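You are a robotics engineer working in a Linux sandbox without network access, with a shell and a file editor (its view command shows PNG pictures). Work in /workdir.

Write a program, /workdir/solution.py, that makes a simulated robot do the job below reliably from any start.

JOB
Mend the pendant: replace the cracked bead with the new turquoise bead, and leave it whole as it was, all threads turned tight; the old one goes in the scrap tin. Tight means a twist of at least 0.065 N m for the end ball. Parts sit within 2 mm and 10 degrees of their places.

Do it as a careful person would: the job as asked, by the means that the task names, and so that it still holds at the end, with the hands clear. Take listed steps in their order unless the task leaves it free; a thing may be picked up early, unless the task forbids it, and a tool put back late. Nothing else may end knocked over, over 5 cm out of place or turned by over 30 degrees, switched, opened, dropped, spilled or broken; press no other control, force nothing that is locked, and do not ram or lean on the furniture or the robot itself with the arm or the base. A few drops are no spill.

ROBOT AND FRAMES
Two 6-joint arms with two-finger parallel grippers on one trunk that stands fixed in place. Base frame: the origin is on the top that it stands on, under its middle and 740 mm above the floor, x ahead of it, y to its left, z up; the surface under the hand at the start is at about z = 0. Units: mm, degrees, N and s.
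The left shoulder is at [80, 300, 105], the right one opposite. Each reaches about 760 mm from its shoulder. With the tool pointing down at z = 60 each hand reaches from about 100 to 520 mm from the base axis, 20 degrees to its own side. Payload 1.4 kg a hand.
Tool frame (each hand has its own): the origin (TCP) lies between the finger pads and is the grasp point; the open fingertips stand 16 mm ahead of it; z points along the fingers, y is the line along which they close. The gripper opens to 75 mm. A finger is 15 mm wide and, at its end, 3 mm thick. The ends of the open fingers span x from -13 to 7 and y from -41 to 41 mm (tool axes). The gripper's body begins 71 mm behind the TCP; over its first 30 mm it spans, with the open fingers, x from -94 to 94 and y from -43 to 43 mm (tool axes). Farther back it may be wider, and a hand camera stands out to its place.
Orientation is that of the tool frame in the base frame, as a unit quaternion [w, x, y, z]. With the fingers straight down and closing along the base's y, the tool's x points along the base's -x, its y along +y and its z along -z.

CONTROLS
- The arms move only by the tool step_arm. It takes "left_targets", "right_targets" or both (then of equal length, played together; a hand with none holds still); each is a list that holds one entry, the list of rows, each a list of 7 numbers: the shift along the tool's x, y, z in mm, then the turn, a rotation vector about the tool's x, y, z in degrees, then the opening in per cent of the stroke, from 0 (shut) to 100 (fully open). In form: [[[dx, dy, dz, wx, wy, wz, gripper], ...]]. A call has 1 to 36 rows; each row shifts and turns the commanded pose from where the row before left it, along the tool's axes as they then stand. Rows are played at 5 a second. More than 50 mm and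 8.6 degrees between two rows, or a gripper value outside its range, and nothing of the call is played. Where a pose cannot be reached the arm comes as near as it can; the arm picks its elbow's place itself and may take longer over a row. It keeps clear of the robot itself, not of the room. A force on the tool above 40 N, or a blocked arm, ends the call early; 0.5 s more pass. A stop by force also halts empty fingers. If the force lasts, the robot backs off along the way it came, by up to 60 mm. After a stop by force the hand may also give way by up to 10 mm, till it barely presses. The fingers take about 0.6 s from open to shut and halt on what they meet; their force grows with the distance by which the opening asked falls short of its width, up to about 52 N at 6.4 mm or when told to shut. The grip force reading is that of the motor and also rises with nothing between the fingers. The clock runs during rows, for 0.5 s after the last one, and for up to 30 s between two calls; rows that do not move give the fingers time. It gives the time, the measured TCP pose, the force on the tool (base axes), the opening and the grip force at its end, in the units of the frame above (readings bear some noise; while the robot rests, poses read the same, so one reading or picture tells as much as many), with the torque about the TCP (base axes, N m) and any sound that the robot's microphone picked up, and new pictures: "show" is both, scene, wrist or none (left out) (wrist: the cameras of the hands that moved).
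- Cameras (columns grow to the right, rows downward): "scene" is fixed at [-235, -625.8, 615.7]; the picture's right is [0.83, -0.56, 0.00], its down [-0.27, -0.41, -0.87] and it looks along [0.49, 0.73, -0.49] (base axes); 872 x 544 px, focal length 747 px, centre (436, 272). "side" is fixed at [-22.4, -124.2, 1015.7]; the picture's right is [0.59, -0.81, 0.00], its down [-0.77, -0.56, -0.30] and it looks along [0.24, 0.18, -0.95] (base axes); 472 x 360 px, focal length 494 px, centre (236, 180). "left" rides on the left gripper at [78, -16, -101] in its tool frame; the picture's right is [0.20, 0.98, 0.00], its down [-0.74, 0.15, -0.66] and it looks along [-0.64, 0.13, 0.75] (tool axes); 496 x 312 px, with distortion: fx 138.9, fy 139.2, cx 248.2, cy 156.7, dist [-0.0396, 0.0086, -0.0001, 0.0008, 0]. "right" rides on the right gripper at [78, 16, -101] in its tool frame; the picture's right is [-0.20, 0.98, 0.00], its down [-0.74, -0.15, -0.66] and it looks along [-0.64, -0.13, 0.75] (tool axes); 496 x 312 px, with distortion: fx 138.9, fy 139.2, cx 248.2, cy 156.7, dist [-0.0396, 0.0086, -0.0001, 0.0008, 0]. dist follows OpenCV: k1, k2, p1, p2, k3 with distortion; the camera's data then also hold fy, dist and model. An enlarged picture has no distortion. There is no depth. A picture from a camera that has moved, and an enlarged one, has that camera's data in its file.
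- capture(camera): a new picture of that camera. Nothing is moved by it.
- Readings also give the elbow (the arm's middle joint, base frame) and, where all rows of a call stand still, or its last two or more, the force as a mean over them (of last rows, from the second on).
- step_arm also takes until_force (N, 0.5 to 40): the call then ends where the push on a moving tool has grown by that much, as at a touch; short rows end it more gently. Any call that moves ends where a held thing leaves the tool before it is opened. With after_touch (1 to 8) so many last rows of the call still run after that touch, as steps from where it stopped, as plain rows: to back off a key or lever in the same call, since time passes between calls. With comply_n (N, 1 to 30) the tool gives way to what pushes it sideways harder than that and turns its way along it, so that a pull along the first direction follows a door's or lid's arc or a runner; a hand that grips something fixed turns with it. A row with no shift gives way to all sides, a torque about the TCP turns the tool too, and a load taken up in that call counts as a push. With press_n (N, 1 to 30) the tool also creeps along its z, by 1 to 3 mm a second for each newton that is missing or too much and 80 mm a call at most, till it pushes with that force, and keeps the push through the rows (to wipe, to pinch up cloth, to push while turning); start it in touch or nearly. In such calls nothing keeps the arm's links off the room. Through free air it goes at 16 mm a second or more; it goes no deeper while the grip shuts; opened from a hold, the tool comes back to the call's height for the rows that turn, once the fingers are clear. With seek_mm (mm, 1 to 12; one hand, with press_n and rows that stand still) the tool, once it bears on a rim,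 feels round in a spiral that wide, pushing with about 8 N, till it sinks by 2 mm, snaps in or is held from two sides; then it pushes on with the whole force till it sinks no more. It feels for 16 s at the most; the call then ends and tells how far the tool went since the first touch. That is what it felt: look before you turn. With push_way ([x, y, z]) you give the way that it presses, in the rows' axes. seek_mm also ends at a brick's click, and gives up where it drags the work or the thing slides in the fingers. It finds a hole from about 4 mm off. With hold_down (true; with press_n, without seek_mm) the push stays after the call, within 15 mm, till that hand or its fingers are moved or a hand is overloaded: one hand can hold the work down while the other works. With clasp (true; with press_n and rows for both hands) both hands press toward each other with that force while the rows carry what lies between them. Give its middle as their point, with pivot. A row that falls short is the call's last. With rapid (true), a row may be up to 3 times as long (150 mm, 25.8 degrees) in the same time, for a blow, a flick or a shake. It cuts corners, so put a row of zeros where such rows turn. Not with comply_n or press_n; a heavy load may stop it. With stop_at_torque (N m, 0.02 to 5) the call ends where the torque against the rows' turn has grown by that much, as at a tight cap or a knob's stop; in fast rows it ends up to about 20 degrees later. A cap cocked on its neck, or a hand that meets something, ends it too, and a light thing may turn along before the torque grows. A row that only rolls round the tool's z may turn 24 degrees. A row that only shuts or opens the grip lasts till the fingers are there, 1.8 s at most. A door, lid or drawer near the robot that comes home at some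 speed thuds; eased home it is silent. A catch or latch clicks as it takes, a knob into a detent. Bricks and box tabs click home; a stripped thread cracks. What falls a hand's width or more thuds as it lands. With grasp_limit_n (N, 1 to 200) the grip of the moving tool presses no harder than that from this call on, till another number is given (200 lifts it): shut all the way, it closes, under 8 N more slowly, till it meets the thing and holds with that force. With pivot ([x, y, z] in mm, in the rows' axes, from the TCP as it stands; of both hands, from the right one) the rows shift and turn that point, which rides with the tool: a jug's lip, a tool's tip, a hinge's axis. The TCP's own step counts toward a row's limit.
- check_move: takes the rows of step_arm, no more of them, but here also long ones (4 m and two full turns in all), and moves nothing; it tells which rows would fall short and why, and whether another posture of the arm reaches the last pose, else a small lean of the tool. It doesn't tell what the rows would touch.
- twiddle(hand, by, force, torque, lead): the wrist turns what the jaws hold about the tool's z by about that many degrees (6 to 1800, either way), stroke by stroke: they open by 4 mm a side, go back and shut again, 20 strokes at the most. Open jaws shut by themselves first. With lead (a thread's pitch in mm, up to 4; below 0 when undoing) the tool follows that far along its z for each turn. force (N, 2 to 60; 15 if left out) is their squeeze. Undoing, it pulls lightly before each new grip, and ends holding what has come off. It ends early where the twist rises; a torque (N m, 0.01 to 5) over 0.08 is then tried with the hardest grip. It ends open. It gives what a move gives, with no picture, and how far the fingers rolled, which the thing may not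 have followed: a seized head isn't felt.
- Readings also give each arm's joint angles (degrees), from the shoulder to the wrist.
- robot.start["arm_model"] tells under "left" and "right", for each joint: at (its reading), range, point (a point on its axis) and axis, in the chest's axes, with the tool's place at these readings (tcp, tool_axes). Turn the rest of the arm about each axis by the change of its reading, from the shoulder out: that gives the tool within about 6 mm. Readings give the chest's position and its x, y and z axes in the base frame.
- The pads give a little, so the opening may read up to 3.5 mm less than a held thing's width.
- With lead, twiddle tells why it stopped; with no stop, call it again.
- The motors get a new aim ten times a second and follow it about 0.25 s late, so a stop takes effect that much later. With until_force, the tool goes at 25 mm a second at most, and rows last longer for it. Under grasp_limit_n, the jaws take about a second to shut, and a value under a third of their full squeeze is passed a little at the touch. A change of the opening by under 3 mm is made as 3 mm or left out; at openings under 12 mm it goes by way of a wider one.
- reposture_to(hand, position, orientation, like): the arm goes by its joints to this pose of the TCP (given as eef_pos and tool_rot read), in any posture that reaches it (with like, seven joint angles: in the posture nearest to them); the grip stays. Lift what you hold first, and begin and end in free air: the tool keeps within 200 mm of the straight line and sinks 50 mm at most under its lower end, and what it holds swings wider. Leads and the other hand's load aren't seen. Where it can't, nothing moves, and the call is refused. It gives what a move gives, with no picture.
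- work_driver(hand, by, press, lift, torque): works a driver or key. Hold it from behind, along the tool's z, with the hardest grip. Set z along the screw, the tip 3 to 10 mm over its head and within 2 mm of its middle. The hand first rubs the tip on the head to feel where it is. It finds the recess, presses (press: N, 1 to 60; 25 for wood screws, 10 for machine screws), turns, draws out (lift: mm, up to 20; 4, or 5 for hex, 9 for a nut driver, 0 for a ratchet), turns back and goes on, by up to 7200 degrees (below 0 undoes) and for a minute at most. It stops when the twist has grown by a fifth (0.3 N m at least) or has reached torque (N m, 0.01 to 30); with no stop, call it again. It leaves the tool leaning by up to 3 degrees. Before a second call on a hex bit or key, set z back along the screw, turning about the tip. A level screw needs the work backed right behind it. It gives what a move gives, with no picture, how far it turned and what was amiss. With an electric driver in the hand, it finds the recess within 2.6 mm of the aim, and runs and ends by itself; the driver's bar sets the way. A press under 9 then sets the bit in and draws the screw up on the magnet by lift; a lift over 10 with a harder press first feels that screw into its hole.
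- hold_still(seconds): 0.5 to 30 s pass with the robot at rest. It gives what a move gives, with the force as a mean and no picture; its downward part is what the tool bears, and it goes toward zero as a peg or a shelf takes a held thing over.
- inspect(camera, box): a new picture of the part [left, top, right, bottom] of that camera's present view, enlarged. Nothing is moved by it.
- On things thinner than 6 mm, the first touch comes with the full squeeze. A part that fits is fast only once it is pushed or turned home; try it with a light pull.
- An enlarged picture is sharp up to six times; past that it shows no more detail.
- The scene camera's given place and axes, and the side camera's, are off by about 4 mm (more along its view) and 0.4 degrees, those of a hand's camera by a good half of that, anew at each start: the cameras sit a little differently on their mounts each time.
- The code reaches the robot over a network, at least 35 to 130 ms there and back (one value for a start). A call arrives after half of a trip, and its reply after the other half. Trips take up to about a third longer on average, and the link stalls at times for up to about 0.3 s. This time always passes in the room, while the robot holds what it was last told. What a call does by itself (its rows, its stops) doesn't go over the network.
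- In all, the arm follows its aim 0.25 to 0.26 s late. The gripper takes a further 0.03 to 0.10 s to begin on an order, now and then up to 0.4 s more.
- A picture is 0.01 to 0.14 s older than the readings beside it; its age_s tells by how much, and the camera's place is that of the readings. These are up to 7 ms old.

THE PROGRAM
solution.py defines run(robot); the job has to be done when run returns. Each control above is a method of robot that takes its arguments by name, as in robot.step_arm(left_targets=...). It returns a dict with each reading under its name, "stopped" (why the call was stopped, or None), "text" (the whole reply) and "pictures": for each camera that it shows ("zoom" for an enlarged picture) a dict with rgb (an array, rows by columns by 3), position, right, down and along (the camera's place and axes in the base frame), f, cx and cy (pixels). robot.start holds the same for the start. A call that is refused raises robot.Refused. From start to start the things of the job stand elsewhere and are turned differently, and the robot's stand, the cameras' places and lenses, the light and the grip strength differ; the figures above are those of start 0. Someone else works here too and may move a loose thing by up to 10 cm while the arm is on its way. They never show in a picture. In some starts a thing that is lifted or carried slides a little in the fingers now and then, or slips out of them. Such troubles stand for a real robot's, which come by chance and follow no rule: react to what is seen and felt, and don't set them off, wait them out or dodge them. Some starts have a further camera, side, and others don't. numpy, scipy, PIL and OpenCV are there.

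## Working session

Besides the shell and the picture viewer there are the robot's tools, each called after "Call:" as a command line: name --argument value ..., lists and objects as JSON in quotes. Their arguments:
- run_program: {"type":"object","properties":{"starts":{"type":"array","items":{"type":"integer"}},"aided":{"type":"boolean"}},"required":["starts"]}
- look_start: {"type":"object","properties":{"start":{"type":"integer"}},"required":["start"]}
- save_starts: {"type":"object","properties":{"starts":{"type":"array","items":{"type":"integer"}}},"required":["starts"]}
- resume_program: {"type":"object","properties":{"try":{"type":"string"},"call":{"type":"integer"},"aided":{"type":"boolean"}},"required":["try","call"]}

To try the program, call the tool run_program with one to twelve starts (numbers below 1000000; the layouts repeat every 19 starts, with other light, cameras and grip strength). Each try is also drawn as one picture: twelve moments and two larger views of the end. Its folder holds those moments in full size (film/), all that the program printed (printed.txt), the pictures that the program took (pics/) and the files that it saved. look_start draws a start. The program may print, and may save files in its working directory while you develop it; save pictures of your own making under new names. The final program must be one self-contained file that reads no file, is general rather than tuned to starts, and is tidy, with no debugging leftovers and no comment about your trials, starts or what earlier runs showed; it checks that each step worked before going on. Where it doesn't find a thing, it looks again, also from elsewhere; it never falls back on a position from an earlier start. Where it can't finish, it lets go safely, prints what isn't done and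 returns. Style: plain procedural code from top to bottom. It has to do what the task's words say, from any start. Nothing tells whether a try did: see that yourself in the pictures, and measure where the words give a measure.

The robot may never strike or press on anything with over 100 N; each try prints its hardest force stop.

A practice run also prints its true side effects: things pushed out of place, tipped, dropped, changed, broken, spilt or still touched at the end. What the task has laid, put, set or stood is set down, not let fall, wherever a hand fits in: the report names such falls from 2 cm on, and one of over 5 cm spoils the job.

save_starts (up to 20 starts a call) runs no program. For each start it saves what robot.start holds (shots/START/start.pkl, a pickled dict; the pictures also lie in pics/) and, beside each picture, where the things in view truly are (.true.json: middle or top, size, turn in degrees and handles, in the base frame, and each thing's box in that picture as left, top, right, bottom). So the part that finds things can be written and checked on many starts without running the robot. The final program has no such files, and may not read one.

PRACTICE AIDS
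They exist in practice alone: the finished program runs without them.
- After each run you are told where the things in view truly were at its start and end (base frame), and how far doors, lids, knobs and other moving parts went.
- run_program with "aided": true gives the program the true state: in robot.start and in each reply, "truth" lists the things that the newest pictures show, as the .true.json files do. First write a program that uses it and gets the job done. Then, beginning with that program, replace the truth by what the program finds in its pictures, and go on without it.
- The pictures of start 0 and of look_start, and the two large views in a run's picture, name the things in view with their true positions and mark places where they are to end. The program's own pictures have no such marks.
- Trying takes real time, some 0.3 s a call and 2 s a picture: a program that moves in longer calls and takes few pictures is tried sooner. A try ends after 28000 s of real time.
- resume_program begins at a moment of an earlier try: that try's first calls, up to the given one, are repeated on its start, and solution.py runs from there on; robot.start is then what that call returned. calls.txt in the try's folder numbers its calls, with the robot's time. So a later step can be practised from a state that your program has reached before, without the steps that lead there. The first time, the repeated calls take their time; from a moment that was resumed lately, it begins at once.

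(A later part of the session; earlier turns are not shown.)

```bash
cd /workdir && sed -n 355,740p solution.py
```

```text
def wood_gains(picture):
    """Colour gains that give the table top a standard brown, whatever the light and the camera."""
    pixels = project(picture, grid(np.arange(60, 500, 4), np.arange(-300, 300, 4), [0]))
    colours = pick(picture.rgb, pixels[in_picture(picture, pixels)]) + 1.0
    warmth = np.log(colours[:, 0] / colours[:, 2])
    colours, warmth = colours[colours[:, 1] > 45], warmth[colours[:, 1] > 45]
    low, high = np.percentile(warmth, [50, 88])
    return np.array([140.0, 114.0, 96.0]) / np.median(colours[(warmth >= low) & (warmth <= high)], axis=0)


def ramp(values, start, end):
    return np.clip((values - start) / (end - start), 0, 1)


def colour_layers(picture):
    """For each colour name, how much each pixel has it, from 0 to 1."""
    if not picture.layers:
        gains = wood_gains(picture) if picture.gains is None else picture.gains
        red, green, blue = cv2.split(np.log(cv2.GaussianBlur(picture.rgb * gains, (0, 0), 0.7) + 6))
        light = np.exp(np.maximum(red, green))
        redness, blueness = red - green, blue - green
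        lit = ramp(light, 35, 55)
        grey = np.log(picture.rgb.mean(axis=2) + 10)
        detail = (cv2.GaussianBlur(grey, (0, 0), 0.5) - cv2.GaussianBlur(grey, (0, 0), 3.0)) ** 2
        picture.layers = {
            "dark": ramp(light, 95, 60),
            "amber": ramp(blueness, -0.5, -0.75) * ramp(redness, 0.15, 0.3),
            "green": ramp(redness, -0.15, -0.35) * ramp(blueness, 0.2, 0.1) * lit,
            "red": ramp(redness, 0.45, 0.65) * ramp(blueness, -0.6, -0.4),
            "slate": ramp(redness - blueness, 0.05, -0.08) * ramp(blueness, -0.02, 0.04) * lit,
            "pale": ramp(redness, 0.16, 0.09) * ramp(redness, -0.15, -0.05) * ramp(light, 90, 120),
            "tan": ramp(redness, -0.15, -0.05) * np.maximum(
                ramp(redness + blueness, 0.005, -0.06) * ramp(light, 80, 110),
                ramp(redness, 0.16, 0.12) * ramp(blueness, -0.02, -0.06) * ramp(light, 145, 170)),
            "silver": ramp(redness - blueness, 0.3, 0.2) * ramp(redness, -0.2, -0.1),
            "glint": ramp(np.sqrt(cv2.GaussianBlur(detail, (0, 0), 0.8)), 0.02, 0.11),
            "wood": (ramp(redness, 0.09, 0.15) * ramp(redness, 0.45, 0.35) * ramp(blueness, -0.42, -0.32) * lit),
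        }
    return picture.layers


def on_leaflet(across, up):
    """Points of the leaflet's leaning face, measured from the middle of its lower edge."""
    points = grid(across, up)
    return np.stack([points[:, 0], 0.485 * points[:, 1], 0.875 * points[:, 1]], axis=1)


# A pattern lists a thing's colours: the colour, its weight, and the points of the thing that have it.
LEAFLET = [("dark", 0.5, on_leaflet([115, 185], [40, 65, 90])),
           ("dark", 0.5, np.vstack([on_leaflet([-172, -128], [163]), on_leaflet([20, 75], [36]),
                                    on_leaflet([-13], [265]), on_leaflet([-50], [215])])),
           ("pale", 1.0, np.vstack([on_leaflet([-195, -105, -80, -20, 10, 90], [70, 100, 200, 230]),
                                    on_leaflet([60, 120, 180], [295]), on_leaflet([120, 190], [215, 14])])),
           ("amber", 0.5, np.vstack([on_leaflet([-117], [131]), on_leaflet([-153], [80])])),
           ("green", 0.3, np.vstack([on_leaflet([-153], [28]), on_leaflet([184], [265]), on_leaflet([48], [98])])),
           ("wood", 0.6, grid(np.linspace(-200, 200, 9), [-14], [0]))]
TRAY = [("tan", 1.0, np.vstack([frame(66, 56, 11, 7), frame(55, 45, TRAY_FLOOR), frame(30, 25, TRAY_FLOOR, 3)])),
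        ("tan", -1.0, np.vstack([frame(75, 65, 7, 7), frame(88, 78, 0)]))]
TIN = [("red", 1.0, np.vstack([frame(20, 20, 6, 3), frame(34, 34, 8), frame(40, 40, 14, 7)])),
       ("red", -1.0, np.vstack([frame(51, 51, 12, 7), frame(60, 60, 8, 7)]))]
CLAMP = [("slate", 1.0, np.vstack([frame(41, 31, 12, 7), frame(34, 25, 14)])),
         ("slate", -1.0, np.vstack([frame(51, 41, 8, 7), frame(60, 50, 8, 7)]))]


def pendant_pattern(stack):
    rings = [(part.colour, 1.0, ring(0.8 * part.radius, part.seat, 8)) for part in stack if part.colour != "silver"]
    base = [("slate", 1.0, np.vstack([ring(28, 14), ring(35, 14)])), ("slate", -1.0, ring(62, 8))]
    return [(colour, weight / (len(rings) + 1), points) for colour, weight, points in rings + base]


def part_pattern(part):
    height, colour = part.half + TRAY_FLOOR / 2, "glint" if part is BALL else part.colour
    inside = np.vstack([ring(share * part.radius, height, 8) for share in (0.4, 0.8)])
    around = ring(part.radius + 10, height)
    return [(colour, 1.0, inside), (colour, -1.0, around)] + [("red", -1.0, around)] * (part is not CRACKED)


def hidden(job, picture, points):
    """Which points lie behind the leaflet or a held part, seen from this camera."""
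    out = np.zeros(points.shape[:-1], bool)
    for centre, radius in picture.blocks:
        out |= length(np.cross(unit(points - picture.position), centre - picture.position)) < radius + 2
    if job.leaflet is not None:
        axes = rotation([0, 0, job.leaflet[2]]) @ rotation([-29.0, 0, 0])
        eye, local = (picture.position - above(job.leaflet, 0)) @ axes, (points - above(job.leaflet, 0)) @ axes
        share = eye[1] / (eye[1] - local[..., 1] + 1e-6)
        across, _, up = np.moveaxis(eye + share[..., None] * (local - eye), -1, 0)
        out |= (share > 0) & (share < 1.01) & (np.abs(across) < 225) & (up > -5) & (up < 320)
    return out


def pattern_score(job, pictures, pattern, places):
    """How well the pictures show the pattern at each place: about 1 at best."""
    score = np.zeros(len(places))
    for colour, weight, points in pattern:
        points, total, seen = placed(points, places), 0.0, 0.0
        for picture in pictures:
            pixels = project(picture, points)
            shown = in_picture(picture, pixels) * 1.0
            if pattern is not LEAFLET:
                shown *= ~hidden(job, picture, points)
            tint = pick(colour_layers(picture)[colour], pixels)
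            if colour != "dark":
                shown *= 1 - pick(colour_layers(picture)["dark"], pixels) * (1 - tint)
            total = total + (tint * shown).sum(axis=1)
            seen = seen + shown.sum(axis=1)
        doubt = 0.12 * points.shape[1]
        score += weight * (total + doubt * (weight < 0) * 0.5) / (seen + doubt)
    return score


def search(job, pictures, pattern, around, reach, step, turns=(0.0,), allowed=None):
    """The place (x, y, turn) within reach that shows the pattern best, and its score."""
    span = np.arange(-reach, reach + 1, step)
    places = grid(around[0] + span, around[1] + span, turns)
    places = places[length(places[:, :2] - around[:2]) <= reach]
    if allowed:
        places = places[allowed(places)]
    if not len(places):
        return np.r_[around[:2], 0.0], -np.inf
    spacing = np.array([step, step, turns[1] - turns[0] if len(turns) > 1 else 0.0])
    nudges = np.unique(grid(*[[-1, 0, 1]] * 3) * spacing, axis=0)
    for keep in (200, 40, 8, 1):
        scores = np.concatenate([pattern_score(job, pictures, pattern, some)
                                 for some in np.array_split(places, len(places) // 20000 + 1)])
        best, nudges = places[np.argsort(-scores)[:keep]], nudges / 2
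        places = (best[:, None] + nudges).reshape(-1, 3)
    return best[0], scores.max()


# ---------------------------------------------------------------- measuring with the hand camera

def lens_pose(arm, joints, offset, mount):
    position, axes, _ = forward(arm, joints + offset)
    return position + axes @ (arm.lens + mount[:3]), axes @ rotation(mount[3:]) @ arm.lens_axes


def place_picture(arm, picture):
    """Give a hand picture the camera's place as it is best known now."""
    picture.position, picture.axes = lens_pose(arm, picture.motors - arm.backlash * picture.lag, arm.offset, arm.mount)
    return picture


def held_centre(arm):
    position, axes = tool_pose(arm)
    return position + axes @ arm.hold


def hand_picture(arm, point=None, zoom=1.0, nominal=False):
    """The whole view, or an enlarged part round a point."""
    raw = arm.robot.start["pictures"][arm.side]
    size = np.array(raw["rgb"].shape[1::-1])
    box, corner = np.ceil(size / zoom), np.zeros(2)
    if point is not None:
        position, axes = lens_pose(arm, arm.joints, arm.offset, arm.mount * (not nominal))
        local = (point - position) @ axes
        slope = local[:2] / local[2]
        pixel = [raw["cx"], raw["cy"]] + raw["f"] * slope * (1 + raw["dist"][0] * (slope @ slope))
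        corner = np.clip(np.round(pixel - box / 2), 0, size - box)
    reply = arm.robot.inspect(camera=arm.side, box=np.r_[corner, corner + box].astype(int).tolist())
    picture = fixed_picture(reply["pictures"]["zoom"])
    picture.motors, picture.lag, picture.gains = arm.motors, arm.lag, arm.gains
    picture.blocks = [(held_centre(arm), arm.held.radius + 1.0)] if arm.held else []
    return place_picture(arm, picture)


def behind_fingers(arm, picture, points):
    position, axes = tool_pose(arm)
    way = picture.position + (points - picture.position)[:, None] * np.linspace(0.3, 1.03, 150)[:, None]
    x, y, z = np.moveaxis((way - position) @ axes, -1, 0)
    y = np.abs(y) - arm.gap / 2
    return ((z < 17.5) & (x < 8.5) & (y > -0.8) & (y < 4.5 + 0.3 * (16 - z))).any(axis=1)


def outlines(arm, picture, parts, centres, blocks):
    """The spheres' outline points that the camera sees freely, and for each the number of its part."""
    circle = ring(1.0, count=120)
    spheres = [(centre, part.radius) for centre, part in zip(centres, parts)] + list(blocks)
    points, numbers = [], []
    for number, (part, centre) in enumerate(zip(parts, centres)):
        sight = unit(centre - picture.position)
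        across = unit(np.cross(sight, picture.axes[:, 1]))
        sine = part.radius / length(centre - picture.position)
        rim = centre + part.radius * (circle @ [across, np.cross(sight, across), sight] * np.sqrt(1 - sine ** 2)
                                      - sight * sine)
        free = (np.abs(rim[:, 2] - centre[2]) < part.half - 0.7) & ~behind_fingers(arm, picture, rim)
        for other, radius in spheres:
            if length(other - picture.position) < length(centre - picture.position):
                free &= length(np.cross(unit(rim - picture.position), other - picture.position)) > radius + 0.6
        free &= in_picture(picture, project(picture, rim), 8)
        points.append(rim[free])
        numbers += [number] * free.sum()
    return np.vstack(points), np.array(numbers, int)


def nearest_edges(image, pixels, normals, reach):
    """The strongest colour edge along each normal, and its strength."""
    steps = np.arange(-reach, reach + 0.01, 0.25)
    profiles = 0
    for aside in (-1.5, 0, 1.5):
        where = pixels[:, None] + steps[:, None] * normals[:, None] + aside * normals[:, None, ::-1] * [1, -1] - 0.5
        profiles = profiles + cv2.remap(image, where.astype(np.float32), None, cv2.INTER_LINEAR,
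                                        borderMode=cv2.BORDER_REPLICATE) / 3
    slopes = 4 * length(gaussian_filter1d(profiles, 2.5, axis=1, order=1, mode="nearest"))
    peak = np.argmax(slopes * np.exp(-0.8 * (steps / reach) ** 2), axis=1).clip(1, len(steps) - 2)
    before, at, after = (slopes[np.arange(len(peak)), peak + k] for k in (-1, 0, 1))
    shift = steps[peak] + 0.25 * np.clip((before - after) / (2 * np.minimum(before - 2 * at + after, -1e-6)), -1, 1)
    return pixels + shift[:, None] * normals, at


def best_shift(picture, parts, centres, points, numbers, spread):
    """The shift, within the spread across and along the line of sight, that lays the outlines on edges."""
    image = cv2.GaussianBlur(picture.rgb.astype(np.float32), (0, 0), 1.5)
    slope = (cv2.Sobel(image, -1, 1, 0) + 1j * cv2.Sobel(image, -1, 0, 1)) / 8
    grain = (slope ** 2).sum(axis=2)
    grain /= np.abs(grain) + 4
    normals = unit(project(picture, points) - project(picture, centres[numbers])) @ [1, 1j]
    inner = 0.75 * points + 0.25 * centres[numbers]

    def score(shifts):
        total = (pick(grain, project(picture, points[::2] + shifts[:, None])) * np.conj(normals[::2]) ** 2).real.mean(1)
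        for number in set(numbers):
            tint = pick(colour_layers(picture)[parts[number].colour],
                        project(picture, inner[numbers == number][::4] + shifts[:, None]))
            total += 0.4 * tint.mean(axis=1) * np.mean(numbers == number)
        return total

    sight = unit(centres.mean(axis=0) - picture.position)
    across = unit(np.cross(sight, picture.axes[:, 1]))
    span = np.arange(-spread[0], spread[0] + 0.1, 0.35)
    shifts = grid(span, span, np.arange(-spread[1], spread[1] + 0.1, 4.0)) @ [across, np.cross(sight, across), sight]
    return shifts[np.argmax(np.concatenate([score(some) for some in np.array_split(shifts, len(shifts) // 2000 + 1)]))]


def measure(arm, parts, middle, spread=(4.0, 4.0), blocks=(), picture=None):
    """Fit the outlines of one part, or of parts on the pin, whose mean centre is near `middle`.

    Gives that centre, the parts' axis and whether they are seen beyond doubt; None where they aren't there.
    """
    heights = np.array([part.seat for part in parts])
    heights, axis = (heights - heights.mean())[:, None], UP
    radii = np.array([part.radius for part in parts])
    picture = picture or hand_picture(arm, middle, 6.0)
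    points, numbers = outlines(arm, picture, parts, middle + heights * axis, blocks)
    if len(points) < 25:
        return None
    middle = middle + best_shift(picture, parts, middle + heights * axis, points, numbers, spread)
    image = cv2.GaussianBlur(picture.rgb.astype(np.float32), (0, 0), 0.7)
    for reach in (1.5 if len(parts) > 2 else 0.8, 0.8, 0.6, 0.4, 0.4):
        points, numbers = outlines(arm, picture, parts, middle + heights * axis, blocks)
        if len(points) < 25:
            return None
        pixels = project(picture, points)
        normals = unit(pixels - project(picture, middle + heights[numbers] * axis))
        edges, strength = nearest_edges(image, pixels, normals,
                                        max(2.0, reach * picture.f / length(middle - picture.position)))
        sights, trust = rays(picture, edges), np.minimum(strength / 6, 1)

        def gaps(x):
            centres = x[:3] + heights[numbers] * unit(np.r_[x[3:], 1.0])
            return length(np.cross(sights, centres - picture.position)) - radii[numbers]

        x = least_squares(lambda x: np.r_[gaps(x) * trust, x[3:] * (0.3 if len(parts) > 2 else 30)],
                          np.r_[middle, axis[:2] / axis[2]], loss="cauchy", f_scale=reach / 6).x
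        middle, axis = x[:3], unit(np.r_[x[3:], 1.0])
    match = np.mean((np.abs(gaps(x)) < 0.9 * length(middle - picture.position) / picture.f) & (strength > 1.5))
    inside = project(picture, np.linspace(middle + heights[numbers] * axis, points, 11)[2:9])
    layers, light = colour_layers(picture), np.log(pick(image, inside).mean(axis=-1) + 10)
    tints = np.array([pick(layers[parts[number].colour], pixel) for number, pixel in zip(numbers, inside[-2])])
    if parts == [BALL]:
        looks_right, distinct = arm.held is BALL or np.percentile(light, 99) - np.median(light) > 0.15, match > 0.7
    else:
        shaded = tints + 0.5 * pick(layers["dark"], inside[-2])
        looks_right = shaded.mean() > 0.3 and all(
            shaded[numbers == number].mean() > 0.2 for number, part in enumerate(parts)
            if part.colour != "silver" and np.sum(numbers == number) > 20)
        distinct = match > 0.55 and tints.mean() > 0.3
    if match < 0.45 or not looks_right:
        return None
    return SimpleNamespace(middle=middle, axis=axis, distinct=distinct, picture=picture)


def find_fingertips(arm, pictures):
    """Where the camera sees the open fingers' tips.  They are dark in every picture; the background isn't."""
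    picture = place_picture(arm, pictures[-1])
    light = np.max([cv2.GaussianBlur(each.rgb.mean(axis=2), (0, 0), 1) for each in pictures], axis=0)
    position, axes = tool_pose(arm)
    for side in (-1, 1):
        tip = np.array([5.5, side * 39.6, 16.0])
        left, top = np.maximum(project(picture, position + axes @ tip).astype(int) - 35, 0)
        patch = light[top:top + 80, left:left + 70]
        dark = patch < (np.percentile(patch, 8) + np.median(patch[:15])) / 2
        count, labels = cv2.connectedComponents(dark.astype(np.uint8))
        rows, columns = np.nonzero(labels == 1 + np.argmax(np.bincount(labels[-1], minlength=count + 1)[1:]))
        columns = columns[rows < rows.min(initial=80) + 5]
        if 30 < len(columns) < 90 and rows.min() > 0:
            pixel = np.array([left + columns.mean() + 0.5, top + rows.min()])
            arm.tips.append((tip, rays(picture, pixel) @ picture.axes))


def calibrate(job, arm):
    """Fit the joints' offsets, the camera's mount and the pendant's place to the sightings; gives the worst miss."""
    motors, lags, seen, axes, heights, depth_error, axis_error = (
        np.array([getattr(each, name) for each in job.sightings])
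        for name in ("motors", "lag", "seen", "axis", "height", "depth_error", "axis_error"))
    doubt = np.r_[np.repeat([3.0, 3.0, 1.5, 0.3, 0.06, 0.06], 3) * (0.1 if job.calibrated else 1.0), 12.0, 12.0]

    def misfit(x):
        lenses, lens_axes = lens_pose(arm, motors - x[12:18] * lags, x[:6], x[6:12])
        miss = turned(lens_axes.swapaxes(1, 2), above(x[18:], 0) + heights[:, None] * UP - lenses) - seen
        depth = (miss * unit(seen)).sum(axis=1, keepdims=True)
        lens, turn = arm.lens + x[6:9], rotation(x[9:12]) @ arm.lens_axes
        return np.concatenate(
            [(miss - depth * unit(seen)).ravel() / 0.4, depth[:, 0] / depth_error,
             (np.degrees(turned(lens_axes, axes)[:, :2]) / axis_error[:, None]).ravel(),
             *[np.cross(turn @ sight, tip - lens) / 0.15 for tip, sight in arm.tips],
             (x - job.prior) / doubt])

    x = least_squares(misfit, np.r_[arm.offset, arm.mount, arm.backlash, job.pendant], loss="soft_l1", f_scale=2).x
    aim = arm.joints + arm.slack
    arm.offset, arm.mount, arm.backlash, job.pendant = x[:6], x[6:12], x[12:18], x[18:]
    arm.joints = arm.motors - arm.backlash * arm.lag
    arm.slack = aim - arm.joints
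    return 0.4 * length(misfit(x)[:3 * len(seen)].reshape(-1, 3)).max()


def note_sighting(job, arm, parts, fit):
    """Calibrate anew with this and the last few views of the beads on the pin; gives the worst miss."""
    picture = fit.picture
    seen = (fit.middle - picture.position) @ picture.axes
    size = sum(part.radius for part in parts if part.colour != "silver") + 4.0
    job.sightings.append(SimpleNamespace(
        motors=picture.motors, lag=picture.lag, seen=seen, axis=fit.axis @ picture.axes,
        height=np.mean([part.seat for part in parts]), depth_error=0.8 + (length(seen) / 150) ** 2 * 200 / size ** 2,
        axis_error={3: 2.0, 4: 1.0, 5: 0.7}.get(len(parts), 1e3)))
    del job.sightings[:-6]
    return calibrate(job, arm)


def at_height(fit, height):
    """Where the line of sight to a fitted centre passes a known height."""
    sight = fit.middle - fit.picture.position
    return fit.picture.position + sight * (height - fit.picture.position[2]) / sight[2]


# ---------------------------------------------------------------- keeping clear of things

TRAVEL_HEIGHT = 172.0


def rod(start, end, radius):
    """A rod as a row of spheres: x, y, z and radius."""
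    count = int(length(np.subtract(end, start)) / 12) + 2
    return np.c_[np.linspace(start, end, count), np.full(count, radius)]


def other_arm(job, arm):
    return job.arms["left" if arm.side == "right" else "right"]


def arm_spheres(arm):
    position, axes = tool_pose(arm)
    elbow, wrist = arm.reply[arm.side + "_elbow"], position - 220 * axes[:, 2]
    return np.vstack([rod(above(arm.points[0], 105), elbow, 45), rod(elbow, wrist, 45), rod(wrist, position, 100)])


def obstacles(job, arm, goal=(0.0, 0.0)):
    """What the hand must keep clear of, apart from the parts at its goal."""
    spheres = [rod([0, 0, 0], [0, 0, 70], 55), rod([0, 0, 60], [-90, 0, 400], 38), arm_spheres(other_arm(job, arm))]
    spheres += [rod(above(each.points[0], 0), above(each.points[0], 105), 52) for each in job.arms.values()]
    spheres.append(rod(above(job.pendant, 20), above(job.pendant, 30), 30))
    if length(job.pendant - goal[:2]) > 1:
        spheres.append(rod(above(job.pendant, 50), above(job.pendant, 122), 12))
    spheres += [np.r_[centre, part.radius] for part, centre in job.lying.items() if length(centre[:2] - goal[:2]) > 1]
    for place, points in ((job.leaflet, on_leaflet(np.arange(-210, 211, 14), np.arange(0, 304, 15))),
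                          (job.tray, frame(68, 58, 11, 30)), (job.tin, frame(44, 44, 16, 20)),
                          (job.clamp, frame(44, 34, 12, 20))):
        if place is not None:
            spheres.append(np.c_[placed(points, place), np.full(len(points), 2.0)])
    return np.vstack(spheres)


def clearance(arm, spheres, position, axes, gap):
    """The hand's least distance from the obstacles; boxes stand for its fingers, camera and wrist."""
    half = gap / 2
    boxes = np.array([[-14, 7, half + 5, 6, 16], [-30, 8, half + 14, -15, 6], [-55, 9, half + 22, -32, -15],
```

```bash
cd /workdir && sed -n 741,1110p solution.py
```

```text
                      [-96, 10, max(half + 32, 48), -80, -32], [0, 100, 35, -122, -82], [-80, -8, 36, -300, -80]])
    low, high = boxes[:, [0, 2, 3]] * [1, -1, 1], boxes[:, [1, 2, 4]]
    local = ((spheres[:, :3] - position) @ axes)[:, None]
    to_boxes = length(np.maximum(np.maximum(low - local, local - high), 0)).min(axis=1)
    wrist = position + axes @ [-44, 0, -160]
    to_motor = length(spheres[:, :3] - wrist - 65 * unit(above(wrist - arm.points[0], 0))) - 42
    return (np.minimum(to_boxes, to_motor) - spheres[:, 3]).min()


def posture(arm, position, axes):
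    """True joint angles for a pose anywhere, and how far they miss it."""
    swing = (bearing(arm, position) - bearing(arm, arm.tcp)) * arm.axes[0][2]
    return inverse(arm, position, axes, arm.at + np.eye(6)[0] * swing)


def reachable(arm, position, axes):
    """Whether the joints reach a pose from above, and the robot finds it clear of itself."""
    joints, misses = zip(*[posture(arm, position + UP * rise, axes) for rise in (35, -4)])
    if max(misses) > 0.5:
        return False
    way = np.linspace(arm.joints + arm.slack, joints[0] - arm.offset, 4)
    verdict = arm.robot.check_move(**rows_through(arm, [*way, joints[1] - arm.offset]))["text"]
    return not re.search(r"fall short: row [\d, ]*4", verdict)


def choose_grip(job, arm, point, depth, gap, leans):
    """The roll and lean with which the hand best gets at a point from above, and how much room it has there."""
    spheres, choices = obstacles(job, arm, point), []
    for lean, roll in grid(leans, np.arange(-105, 106, 7.5)):
        axes = hand_axes(arm, point, roll, lean)
        position = point - depth * axes[:, 2]
        room = min(clearance(arm, spheres, position + UP * rise, axes, gap) + rise / 8 for rise in (0, 30, 60))
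        cost = 2 * lean + 0.1 * abs(roll - job.roll) + 40 * np.exp(-room / 10) + 200 * (room < 2)
        choices.append((cost, roll, lean, room, position, axes))
    for _, roll, lean, room, position, axes in sorted(choices, key=lambda choice: choice[0]):
        if reachable(arm, position, axes):
            return roll, lean, room
    return 0.0, leans[0], -np.inf


def travel(job, arm, position, roll=0.0, lean=0.0):
    """Go to a pose by the simplest way that is clear: straight, over the top, or drawn in toward the foot."""
    if posture(arm, position, hand_axes(arm, position, roll, lean))[1] > 30:
        raise Setback("the hand can't get there")
    start, start_axes = tool_pose(arm)
    local = hand_axes(arm, start).T @ start_axes
    here = np.r_[start, np.degrees(np.arctan2(-local[0, 1], local[1, 1])), np.degrees(np.arcsin(local[2, 0]))]
    there = np.r_[position, roll, lean]
    high = [np.r_[end[:2], max(end[2], TRAVEL_HEIGHT), end[3:]] for end in (here, there)]
    routes = [[here, np.r_[there[:2], max(here[2], there[2]), there[3:]], there] if here[2] > there[2] else
              [here, np.r_[here[:2], there[2], here[3:]], there], [here, *high, there]]
    for radius, swing in grid([260, 200], [0, -12, 12]):
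        angle = np.radians(bearing(arm, start) + swing)
        inner = np.r_[arm.points[0][:2] + radius * np.array([np.cos(angle), np.sin(angle)]), TRAVEL_HEIGHT, here[3], 0]
        routes.append([here, inner, high[1], there])
    spheres, choices = obstacles(job, arm), []
    for route in routes:
        steps = []
        for first, second in zip(route, route[1:]):
            count = int(np.ceil(max(length(second[:3] - first[:3]) / 16, np.abs(second - first)[3:].max() / 3.5)))
            steps += [first + share * (second - first) for share in eased(count + 1)] if count else []
        poses = [(step[:3], hand_axes(arm, step, *step[3:])) for step in steps or [there]]
        rooms = np.array([clearance(arm, spheres, *pose, arm.gap) for pose in [(start, start_axes)] + poses])
        wanted = np.minimum(min(rooms[0], 40.0), rooms[-1]) if job.calibrated else min(rooms[0], 45.0, rooms[-1])
        choices.append((min(rooms.min() - min(wanted, 14.0 if job.calibrated else 45.0) + 2, 0.0), poses))
    poses = max(choices, key=lambda choice: choice[0])[1]
    follow(arm, joint_path(arm, poses))


def make_way(job, arm, place):
    """If the other arm is in the way to a place, draw it in and raise it.  There may be a wall beside it."""
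    other, axes = other_arm(job, arm), hand_axes(arm, place)
    room = min(clearance(arm, arm_spheres(other), above(place, height), axes, 75) for height in (20, TRAVEL_HEIGHT))
    if room < 30 and not other.raised:
        other.raised = True
        travel(job, other, above(other.points[0], TRAVEL_HEIGHT) + [210, 0, 0])
        joints, raised = other.joints, np.array([0.0, -15.0, 55.0, 30.0, 90.0, 0.0])
        follow(other, [joints + share * (raised - joints) for share in eased(24)])


# ---------------------------------------------------------------- looking at the work

TABLE_MIDDLE = np.array([300.0, 0.0])
TOUR = [(15, 168, 0), (5, 162, -95), (0, 160, -20), (0, 160, 95), (0, 158, 20)]    # distance, height and roll


def pin(job, height):
    return above(job.pendant, height)


def centre_of(job, part):
    return pin(job, part.seat) if part in job.stack else job.lying[part]


def measure_stack(job, arm, parts, spread):
    blocks = [(held_centre(arm), arm.held.radius + 1.0)] if arm.held else []
    blocks += [(pin(job, part.seat + 1.0), part.radius + 1.0) for part in job.stack if part.seat > parts[-1].seat]
    return measure(arm, parts, pin(job, np.mean([part.seat for part in parts])), spread, blocks)


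def beads(job):
    return [part for part in job.stack if part is not BALL]


def sight_pendant(job, arm, spread=(3.0, 4.0)):
    """Measure the beads on the pin where they are expected, and correct the pendant's place."""
    fit = measure_stack(job, arm, beads(job), spread)
    if not fit:
        job.unsure.add("pendant")
        raise Setback("the pendant isn't where it was")
    job.pendant = at_height(fit, np.mean([part.seat for part in beads(job)]))[:2]


def sight_part(job, arm, part, spread):
    """Measure a part where it is expected, and correct its place.

    Its distance follows from its height; where the line of sight is flat, more from its size.
    """
    if part in job.stack:
        sight_pendant(job, arm, spread)
    elif fit := measure(arm, [part], job.lying[part], spread):
        centre = at_height(fit, job.lying[part][2])
        flatness = ramp(unit(fit.picture.position - fit.middle)[2], 0.4, 0.15)
        job.lying[part] = centre + 0.7 * flatness * (fit.middle - centre)
    else:
        job.unsure.add(part)
        raise Setback("the %s isn't where it was" % part.name)


def before_leaflet(job, places, margin):
    """Which places are at least so far from the ground that the leaflet stands on."""
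    across, behind, _ = ((np.c_[places[:, :2], 0 * places[:, 0]] - above(job.leaflet, 0))
                         @ rotation(UP * job.leaflet[2])).T
    return (behind < -margin) | (np.abs(across) > 210 + margin)


def over(thing, half_sizes, places):
    """Which places lie in a thing's rectangle."""
    return (np.abs((places[..., :2] - thing[:2]) @ rotation(UP * thing[2])[:2, :2]) < half_sizes).all(axis=-1)


def floor_at(job, place):
    return TRAY_FLOOR if over(job.tray, [70, 60], place) else TIN_FLOOR if over(job.tin, [44, 44], place) else 0.0


def view_over(job, arm, place, roll=0.0):
    """A wide view of a place, from as nearly over it as there is room."""
    make_way(job, arm, place)
    outward, spheres = unit(above(place[:2] - arm.points[0][:2], 0)), obstacles(job, arm)
    for back in sorted(range(-160, 400, 20), key=lambda back: abs(back - 25)):
        position = above(place, TRAVEL_HEIGHT) - back * outward
        axes = hand_axes(arm, position, roll)
        if clearance(arm, spheres, position, axes, arm.gap) > 20 and posture(arm, position, axes)[1] < 15:
            travel(job, arm, position, roll)
            break
    view = hand_picture(arm)
    if arm.gains is None:
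        arm.gains = wood_gains(view)
    return view


def lookouts(last):
    """Where to look for a thing, and with what roll: at its last place, then all over the table."""
    spots = sorted(grid([120, 280, 440], [-240, 0, 240]), key=lambda spot: length(spot - last[:2]))
    return [(last, roll) for roll in (0, 90, -90)] + [(spot, 0) for spot in spots]


def first_look(job, robot):
    """Find the pendant and the leaflet roughly, and pick the nearer arm."""
    job.views = [fixed_picture(robot.start["pictures"][name]) for name in ("scene", "side")
                 if name in robot.start["pictures"]]
    job.pendant = search(job, job.views[:1], pendant_pattern(job.stack), TABLE_MIDDLE, 450, 5)[0][:2]

    def faces_pendant(places):
        front = placed(np.array([[0.0, -1.0, 0.0]]), places * [0, 0, 1])[:, 0, :2]
        return (front * unit(job.pendant - places[:, :2])).sum(axis=1) > 0.3

    job.leaflet = search(job, job.views, LEAFLET, TABLE_MIDDLE, 450, 16, np.arange(0, 360, 6.0), faces_pendant)[0]
    return min(job.arms.values(), key=lambda arm: length(arm.points[0][:2] - job.pendant))


def find_pendant(job, arm):
    last = job.pendant
    for place, roll in lookouts(last):
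        view = view_over(job, arm, place, roll)
        found, score = search(job, [view], pendant_pattern(job.stack), place, 160, 4,
                              allowed=lambda places: before_leaflet(job, places, 20))
        job.pendant, parts = found[:2], beads(job)[-2:]
        fit = score > 0.2 and measure_stack(job, arm, parts, (20.0, 16.0))
        if fit:
            return view, parts, fit
        job.pendant = last
    raise Setback("the pendant is nowhere to be seen")


def get_bearings(job, arm):
    """Find the pendant and look at it from several sides, to calibrate the arm and its camera there."""
    view, parts, fit = find_pendant(job, arm)
    known = np.r_[arm.offset, arm.mount, arm.backlash] if job.calibrated else np.r_[np.zeros(12), BACKLASH]
    job.prior, job.sightings = np.r_[known, job.pendant], []
    worst_miss = note_sighting(job, arm, parts, fit)
    if not job.calibrated:
        measure_friction(arm)
    outward, parts = unit(above(job.pendant - arm.points[0][:2], 0)), beads(job) if job.ball_loose else job.stack
    stops, unseen, views, fingers = 3 * TOUR, 0, [view], []
    while len(job.sightings) < 6 or worst_miss > 2.0:
        if unseen > 2 or not stops:
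            raise Setback("the views of the pendant don't agree")
        distance, height, roll = stops.pop(0)
        travel(job, arm, pin(job, height) - distance * outward, roll)
        if fit := measure_stack(job, arm, parts, (15.0, 12.0)):
            worst_miss = note_sighting(job, arm, parts, fit)
        else:
            unseen += 1
        if not job.calibrated:
            position, axes = tool_pose(arm)
            fingers.append(hand_picture(arm, position + axes @ [5.5, 0, 16], 4.5, nominal=True))
        views.append(hand_picture(arm))
    if not job.calibrated:
        find_fingertips(arm, fingers)
        calibrate(job, arm)
    views = [place_picture(arm, view) for view in views]
    job.clamp = search(job, views, CLAMP, job.pendant, 0, 2, np.arange(0, 180, 10.0))[0]
    if not job.calibrated:
        survey(job, job.views + views)
    job.calibrated, job.lean = True, stroke_lean(job, arm)
    job.unsure.discard("pendant")


def search_tray(job, views, around, reach):
    return search(job, views, TRAY, around, reach, 10, np.arange(0, 180, 10.0),
                  lambda places: before_leaflet(job, places, 50))


def search_tin(job, views, around, reach):
    return search(job, views, TIN, around, reach, 8, np.arange(0, 90, 15.0),
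                  lambda places: before_leaflet(job, places, 35))


def survey(job, views):
    """Place the other things from all the views so far."""
    job.leaflet = search(job, views, LEAFLET, job.leaflet, 30, 5, job.leaflet[2] + np.arange(-8, 9, 2.0))[0]
    job.tray = search_tray(job, views, TABLE_MIDDLE, 450)[0]
    job.tin = search_tin(job, views, TABLE_MIDDLE, 450)[0]
    place = search(job, views, part_pattern(NEW), TABLE_MIDDLE, 450, 4,
                   allowed=lambda places: before_leaflet(job, places, 8))[0]
    job.lying[NEW] = above(place, floor_at(job, place) + NEW.half)
    job.unsure.add(NEW)


def find_tin(job, arm):
    for place, roll in lookouts(job.tin):
        found, score = search_tin(job, [view_over(job, arm, place, roll)], place, 160)
        if score > 0.4:
            job.tin = found
            return
    raise Setback("the scrap tin is nowhere to be seen")


def sight_tin(job, arm):
    """Whether the tin is seen near its known place, which is then corrected."""
    place, score = search_tin(job, [hand_picture(arm)], job.tin, 40)
    near = score > 0.3 and length((place - job.tin)[:2]) < 20
    if near:
        job.tin = place
    return near


def found_on_pin(job, arm, part):
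    """Whether a loose part is seen at its seat on the pin; it then counts as threaded."""
    seat = pin(job, part.seat + (part is BALL))
    fit = measure(arm, [part], seat, (4.0, 0.0))
    if not fit or not fit.distinct or length(at_height(fit, seat[2]) - seat) > 5:
        return False
    job.stack.append(part)
    job.unsure.remove(part)
    del job.lying[part]
    return True


def find_part(job, arm, part):
    """Look for a loose part by its colour, and try each likely spot for its outline."""
    if length(job.lying[part][:2] - job.pendant) < 25:
        for roll in (0, 60, -60):
            travel(job, arm, pin(job, 158), roll, job.lean)
            if found_on_pin(job, arm, part):
                return
    last, feet = job.lying.pop(part), [[0, 0]] + [each.points[0][:2] for each in job.arms.values()]
    for place, roll in lookouts(last):
        view = view_over(job, arm, place, roll)
        tray, score = search_tray(job, [view], place, 200)
        if score > 0.5:
            job.tray = tray
        view.blocks += [(pin(job, each.seat), each.radius + 6.0) for each in job.stack]
        tried = [centre[:2] for centre in job.lying.values()] + job.refuted

        def allowed(places):
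            return (before_leaflet(job, places, 4) & ~over(job.clamp, [45, 35], places)
                    & (length(places[:, None, :2] - feet).min(axis=1) > 65)
                    & (length(places[:, None, :2] - tried).min(axis=1) > 13))

        for reach in (130, 130, 130, 130, 220, 220):
            found, score = search(job, [view], part_pattern(part), place, reach, 3, allowed=allowed)
            centre = above(found, floor_at(job, found) + part.half)
            fit = score > (0.25 if part is BALL else 0.05) and measure(arm, [part], centre, (9.0, 12.0))
            if fit and fit.distinct and abs(fit.middle[2]) < 60:
                job.lying[part] = at_height(fit, centre[2])
                job.unsure.discard(part)
                return
            tried.append(found[:2])
    job.lying[part] = last
    raise Setback("the %s is nowhere to be seen" % part.name)


# ---------------------------------------------------------------- taking and placing parts

BEAD_SQUEEZE = 25.0
FINGERTIPS = np.array([[7.0, 0.0, 14.5], [-7.0, 0.0, 14.5]])
PIN_TRIES = [[0, 0, 0], [0, 0, 0], [1.4, 0, 0], [-1.4, 0, 0], [0, 1.2, 0], [0, -1.2, 0], [2.8, 0, 0], [-2.8, 0, 0]]


def grip_depth(part, lean):
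    """How far ahead of the tool's origin a part's centre is held: the fingertips end just above its foot."""
    tilt = np.radians(lean)
    return max(FINGERTIPS[0, 2] - (part.half - 1.7 - FINGERTIPS[0, 0] * np.sin(tilt)) / np.cos(tilt), 8.0)


def open_gap(part):
    return 2 * part.radius + 14


def open_round(arm, part):
    arm.held = None
    set_fingers(arm, open_gap(part))


def close_on(arm, part, squeeze):
    set_fingers(arm, 0, grasp_limit_n=squeeze)
    if not grips(arm, part):
        open_round(arm, part)
        raise Setback("the fingers missed the " + part.name)


def lift(arm, rise, pace):
    position, axes = tool_pose(arm)
    line_to(arm, position + UP * rise, axes, pace)


def seen_hold(arm, height=None):
    """Where the camera sees the held part, in the tool's axes.

    If its height isn't known, its distance is the median of what was thought, of what its size
    tells, and of where the line of sight passes midway between the fingers.
    """
    fit = measure(arm, [arm.held], held_centre(arm), (2.8, 0.0))
    if not fit:
        return arm.hold
    position, axes = tool_pose(arm)
    lens = (fit.picture.position - position) @ axes
    sight = (fit.middle - fit.picture.position) @ axes
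    if height is None:
        hold = lens + sight * np.median([(arm.hold[2] - lens[2]) / sight[2], 1.0, -lens[1] / sight[1]])
    else:
        hold = (at_height(fit, height) - position) @ axes
    return hold if abs(hold[1]) < 0.8 else arm.hold


def away_from_rims(job, arm, centre, position, axes):
    """A shift along the fingers' width that lets them come down beside a part with room to spare."""
    spheres, level = obstacles(job, arm, centre), unit(above(axes[:, 0], 0))
```

```bash
cd /workdir && cp solution.py solution_045.py && rm -rf src_045 && cp -r src src_045
```

```text
(no output)
```

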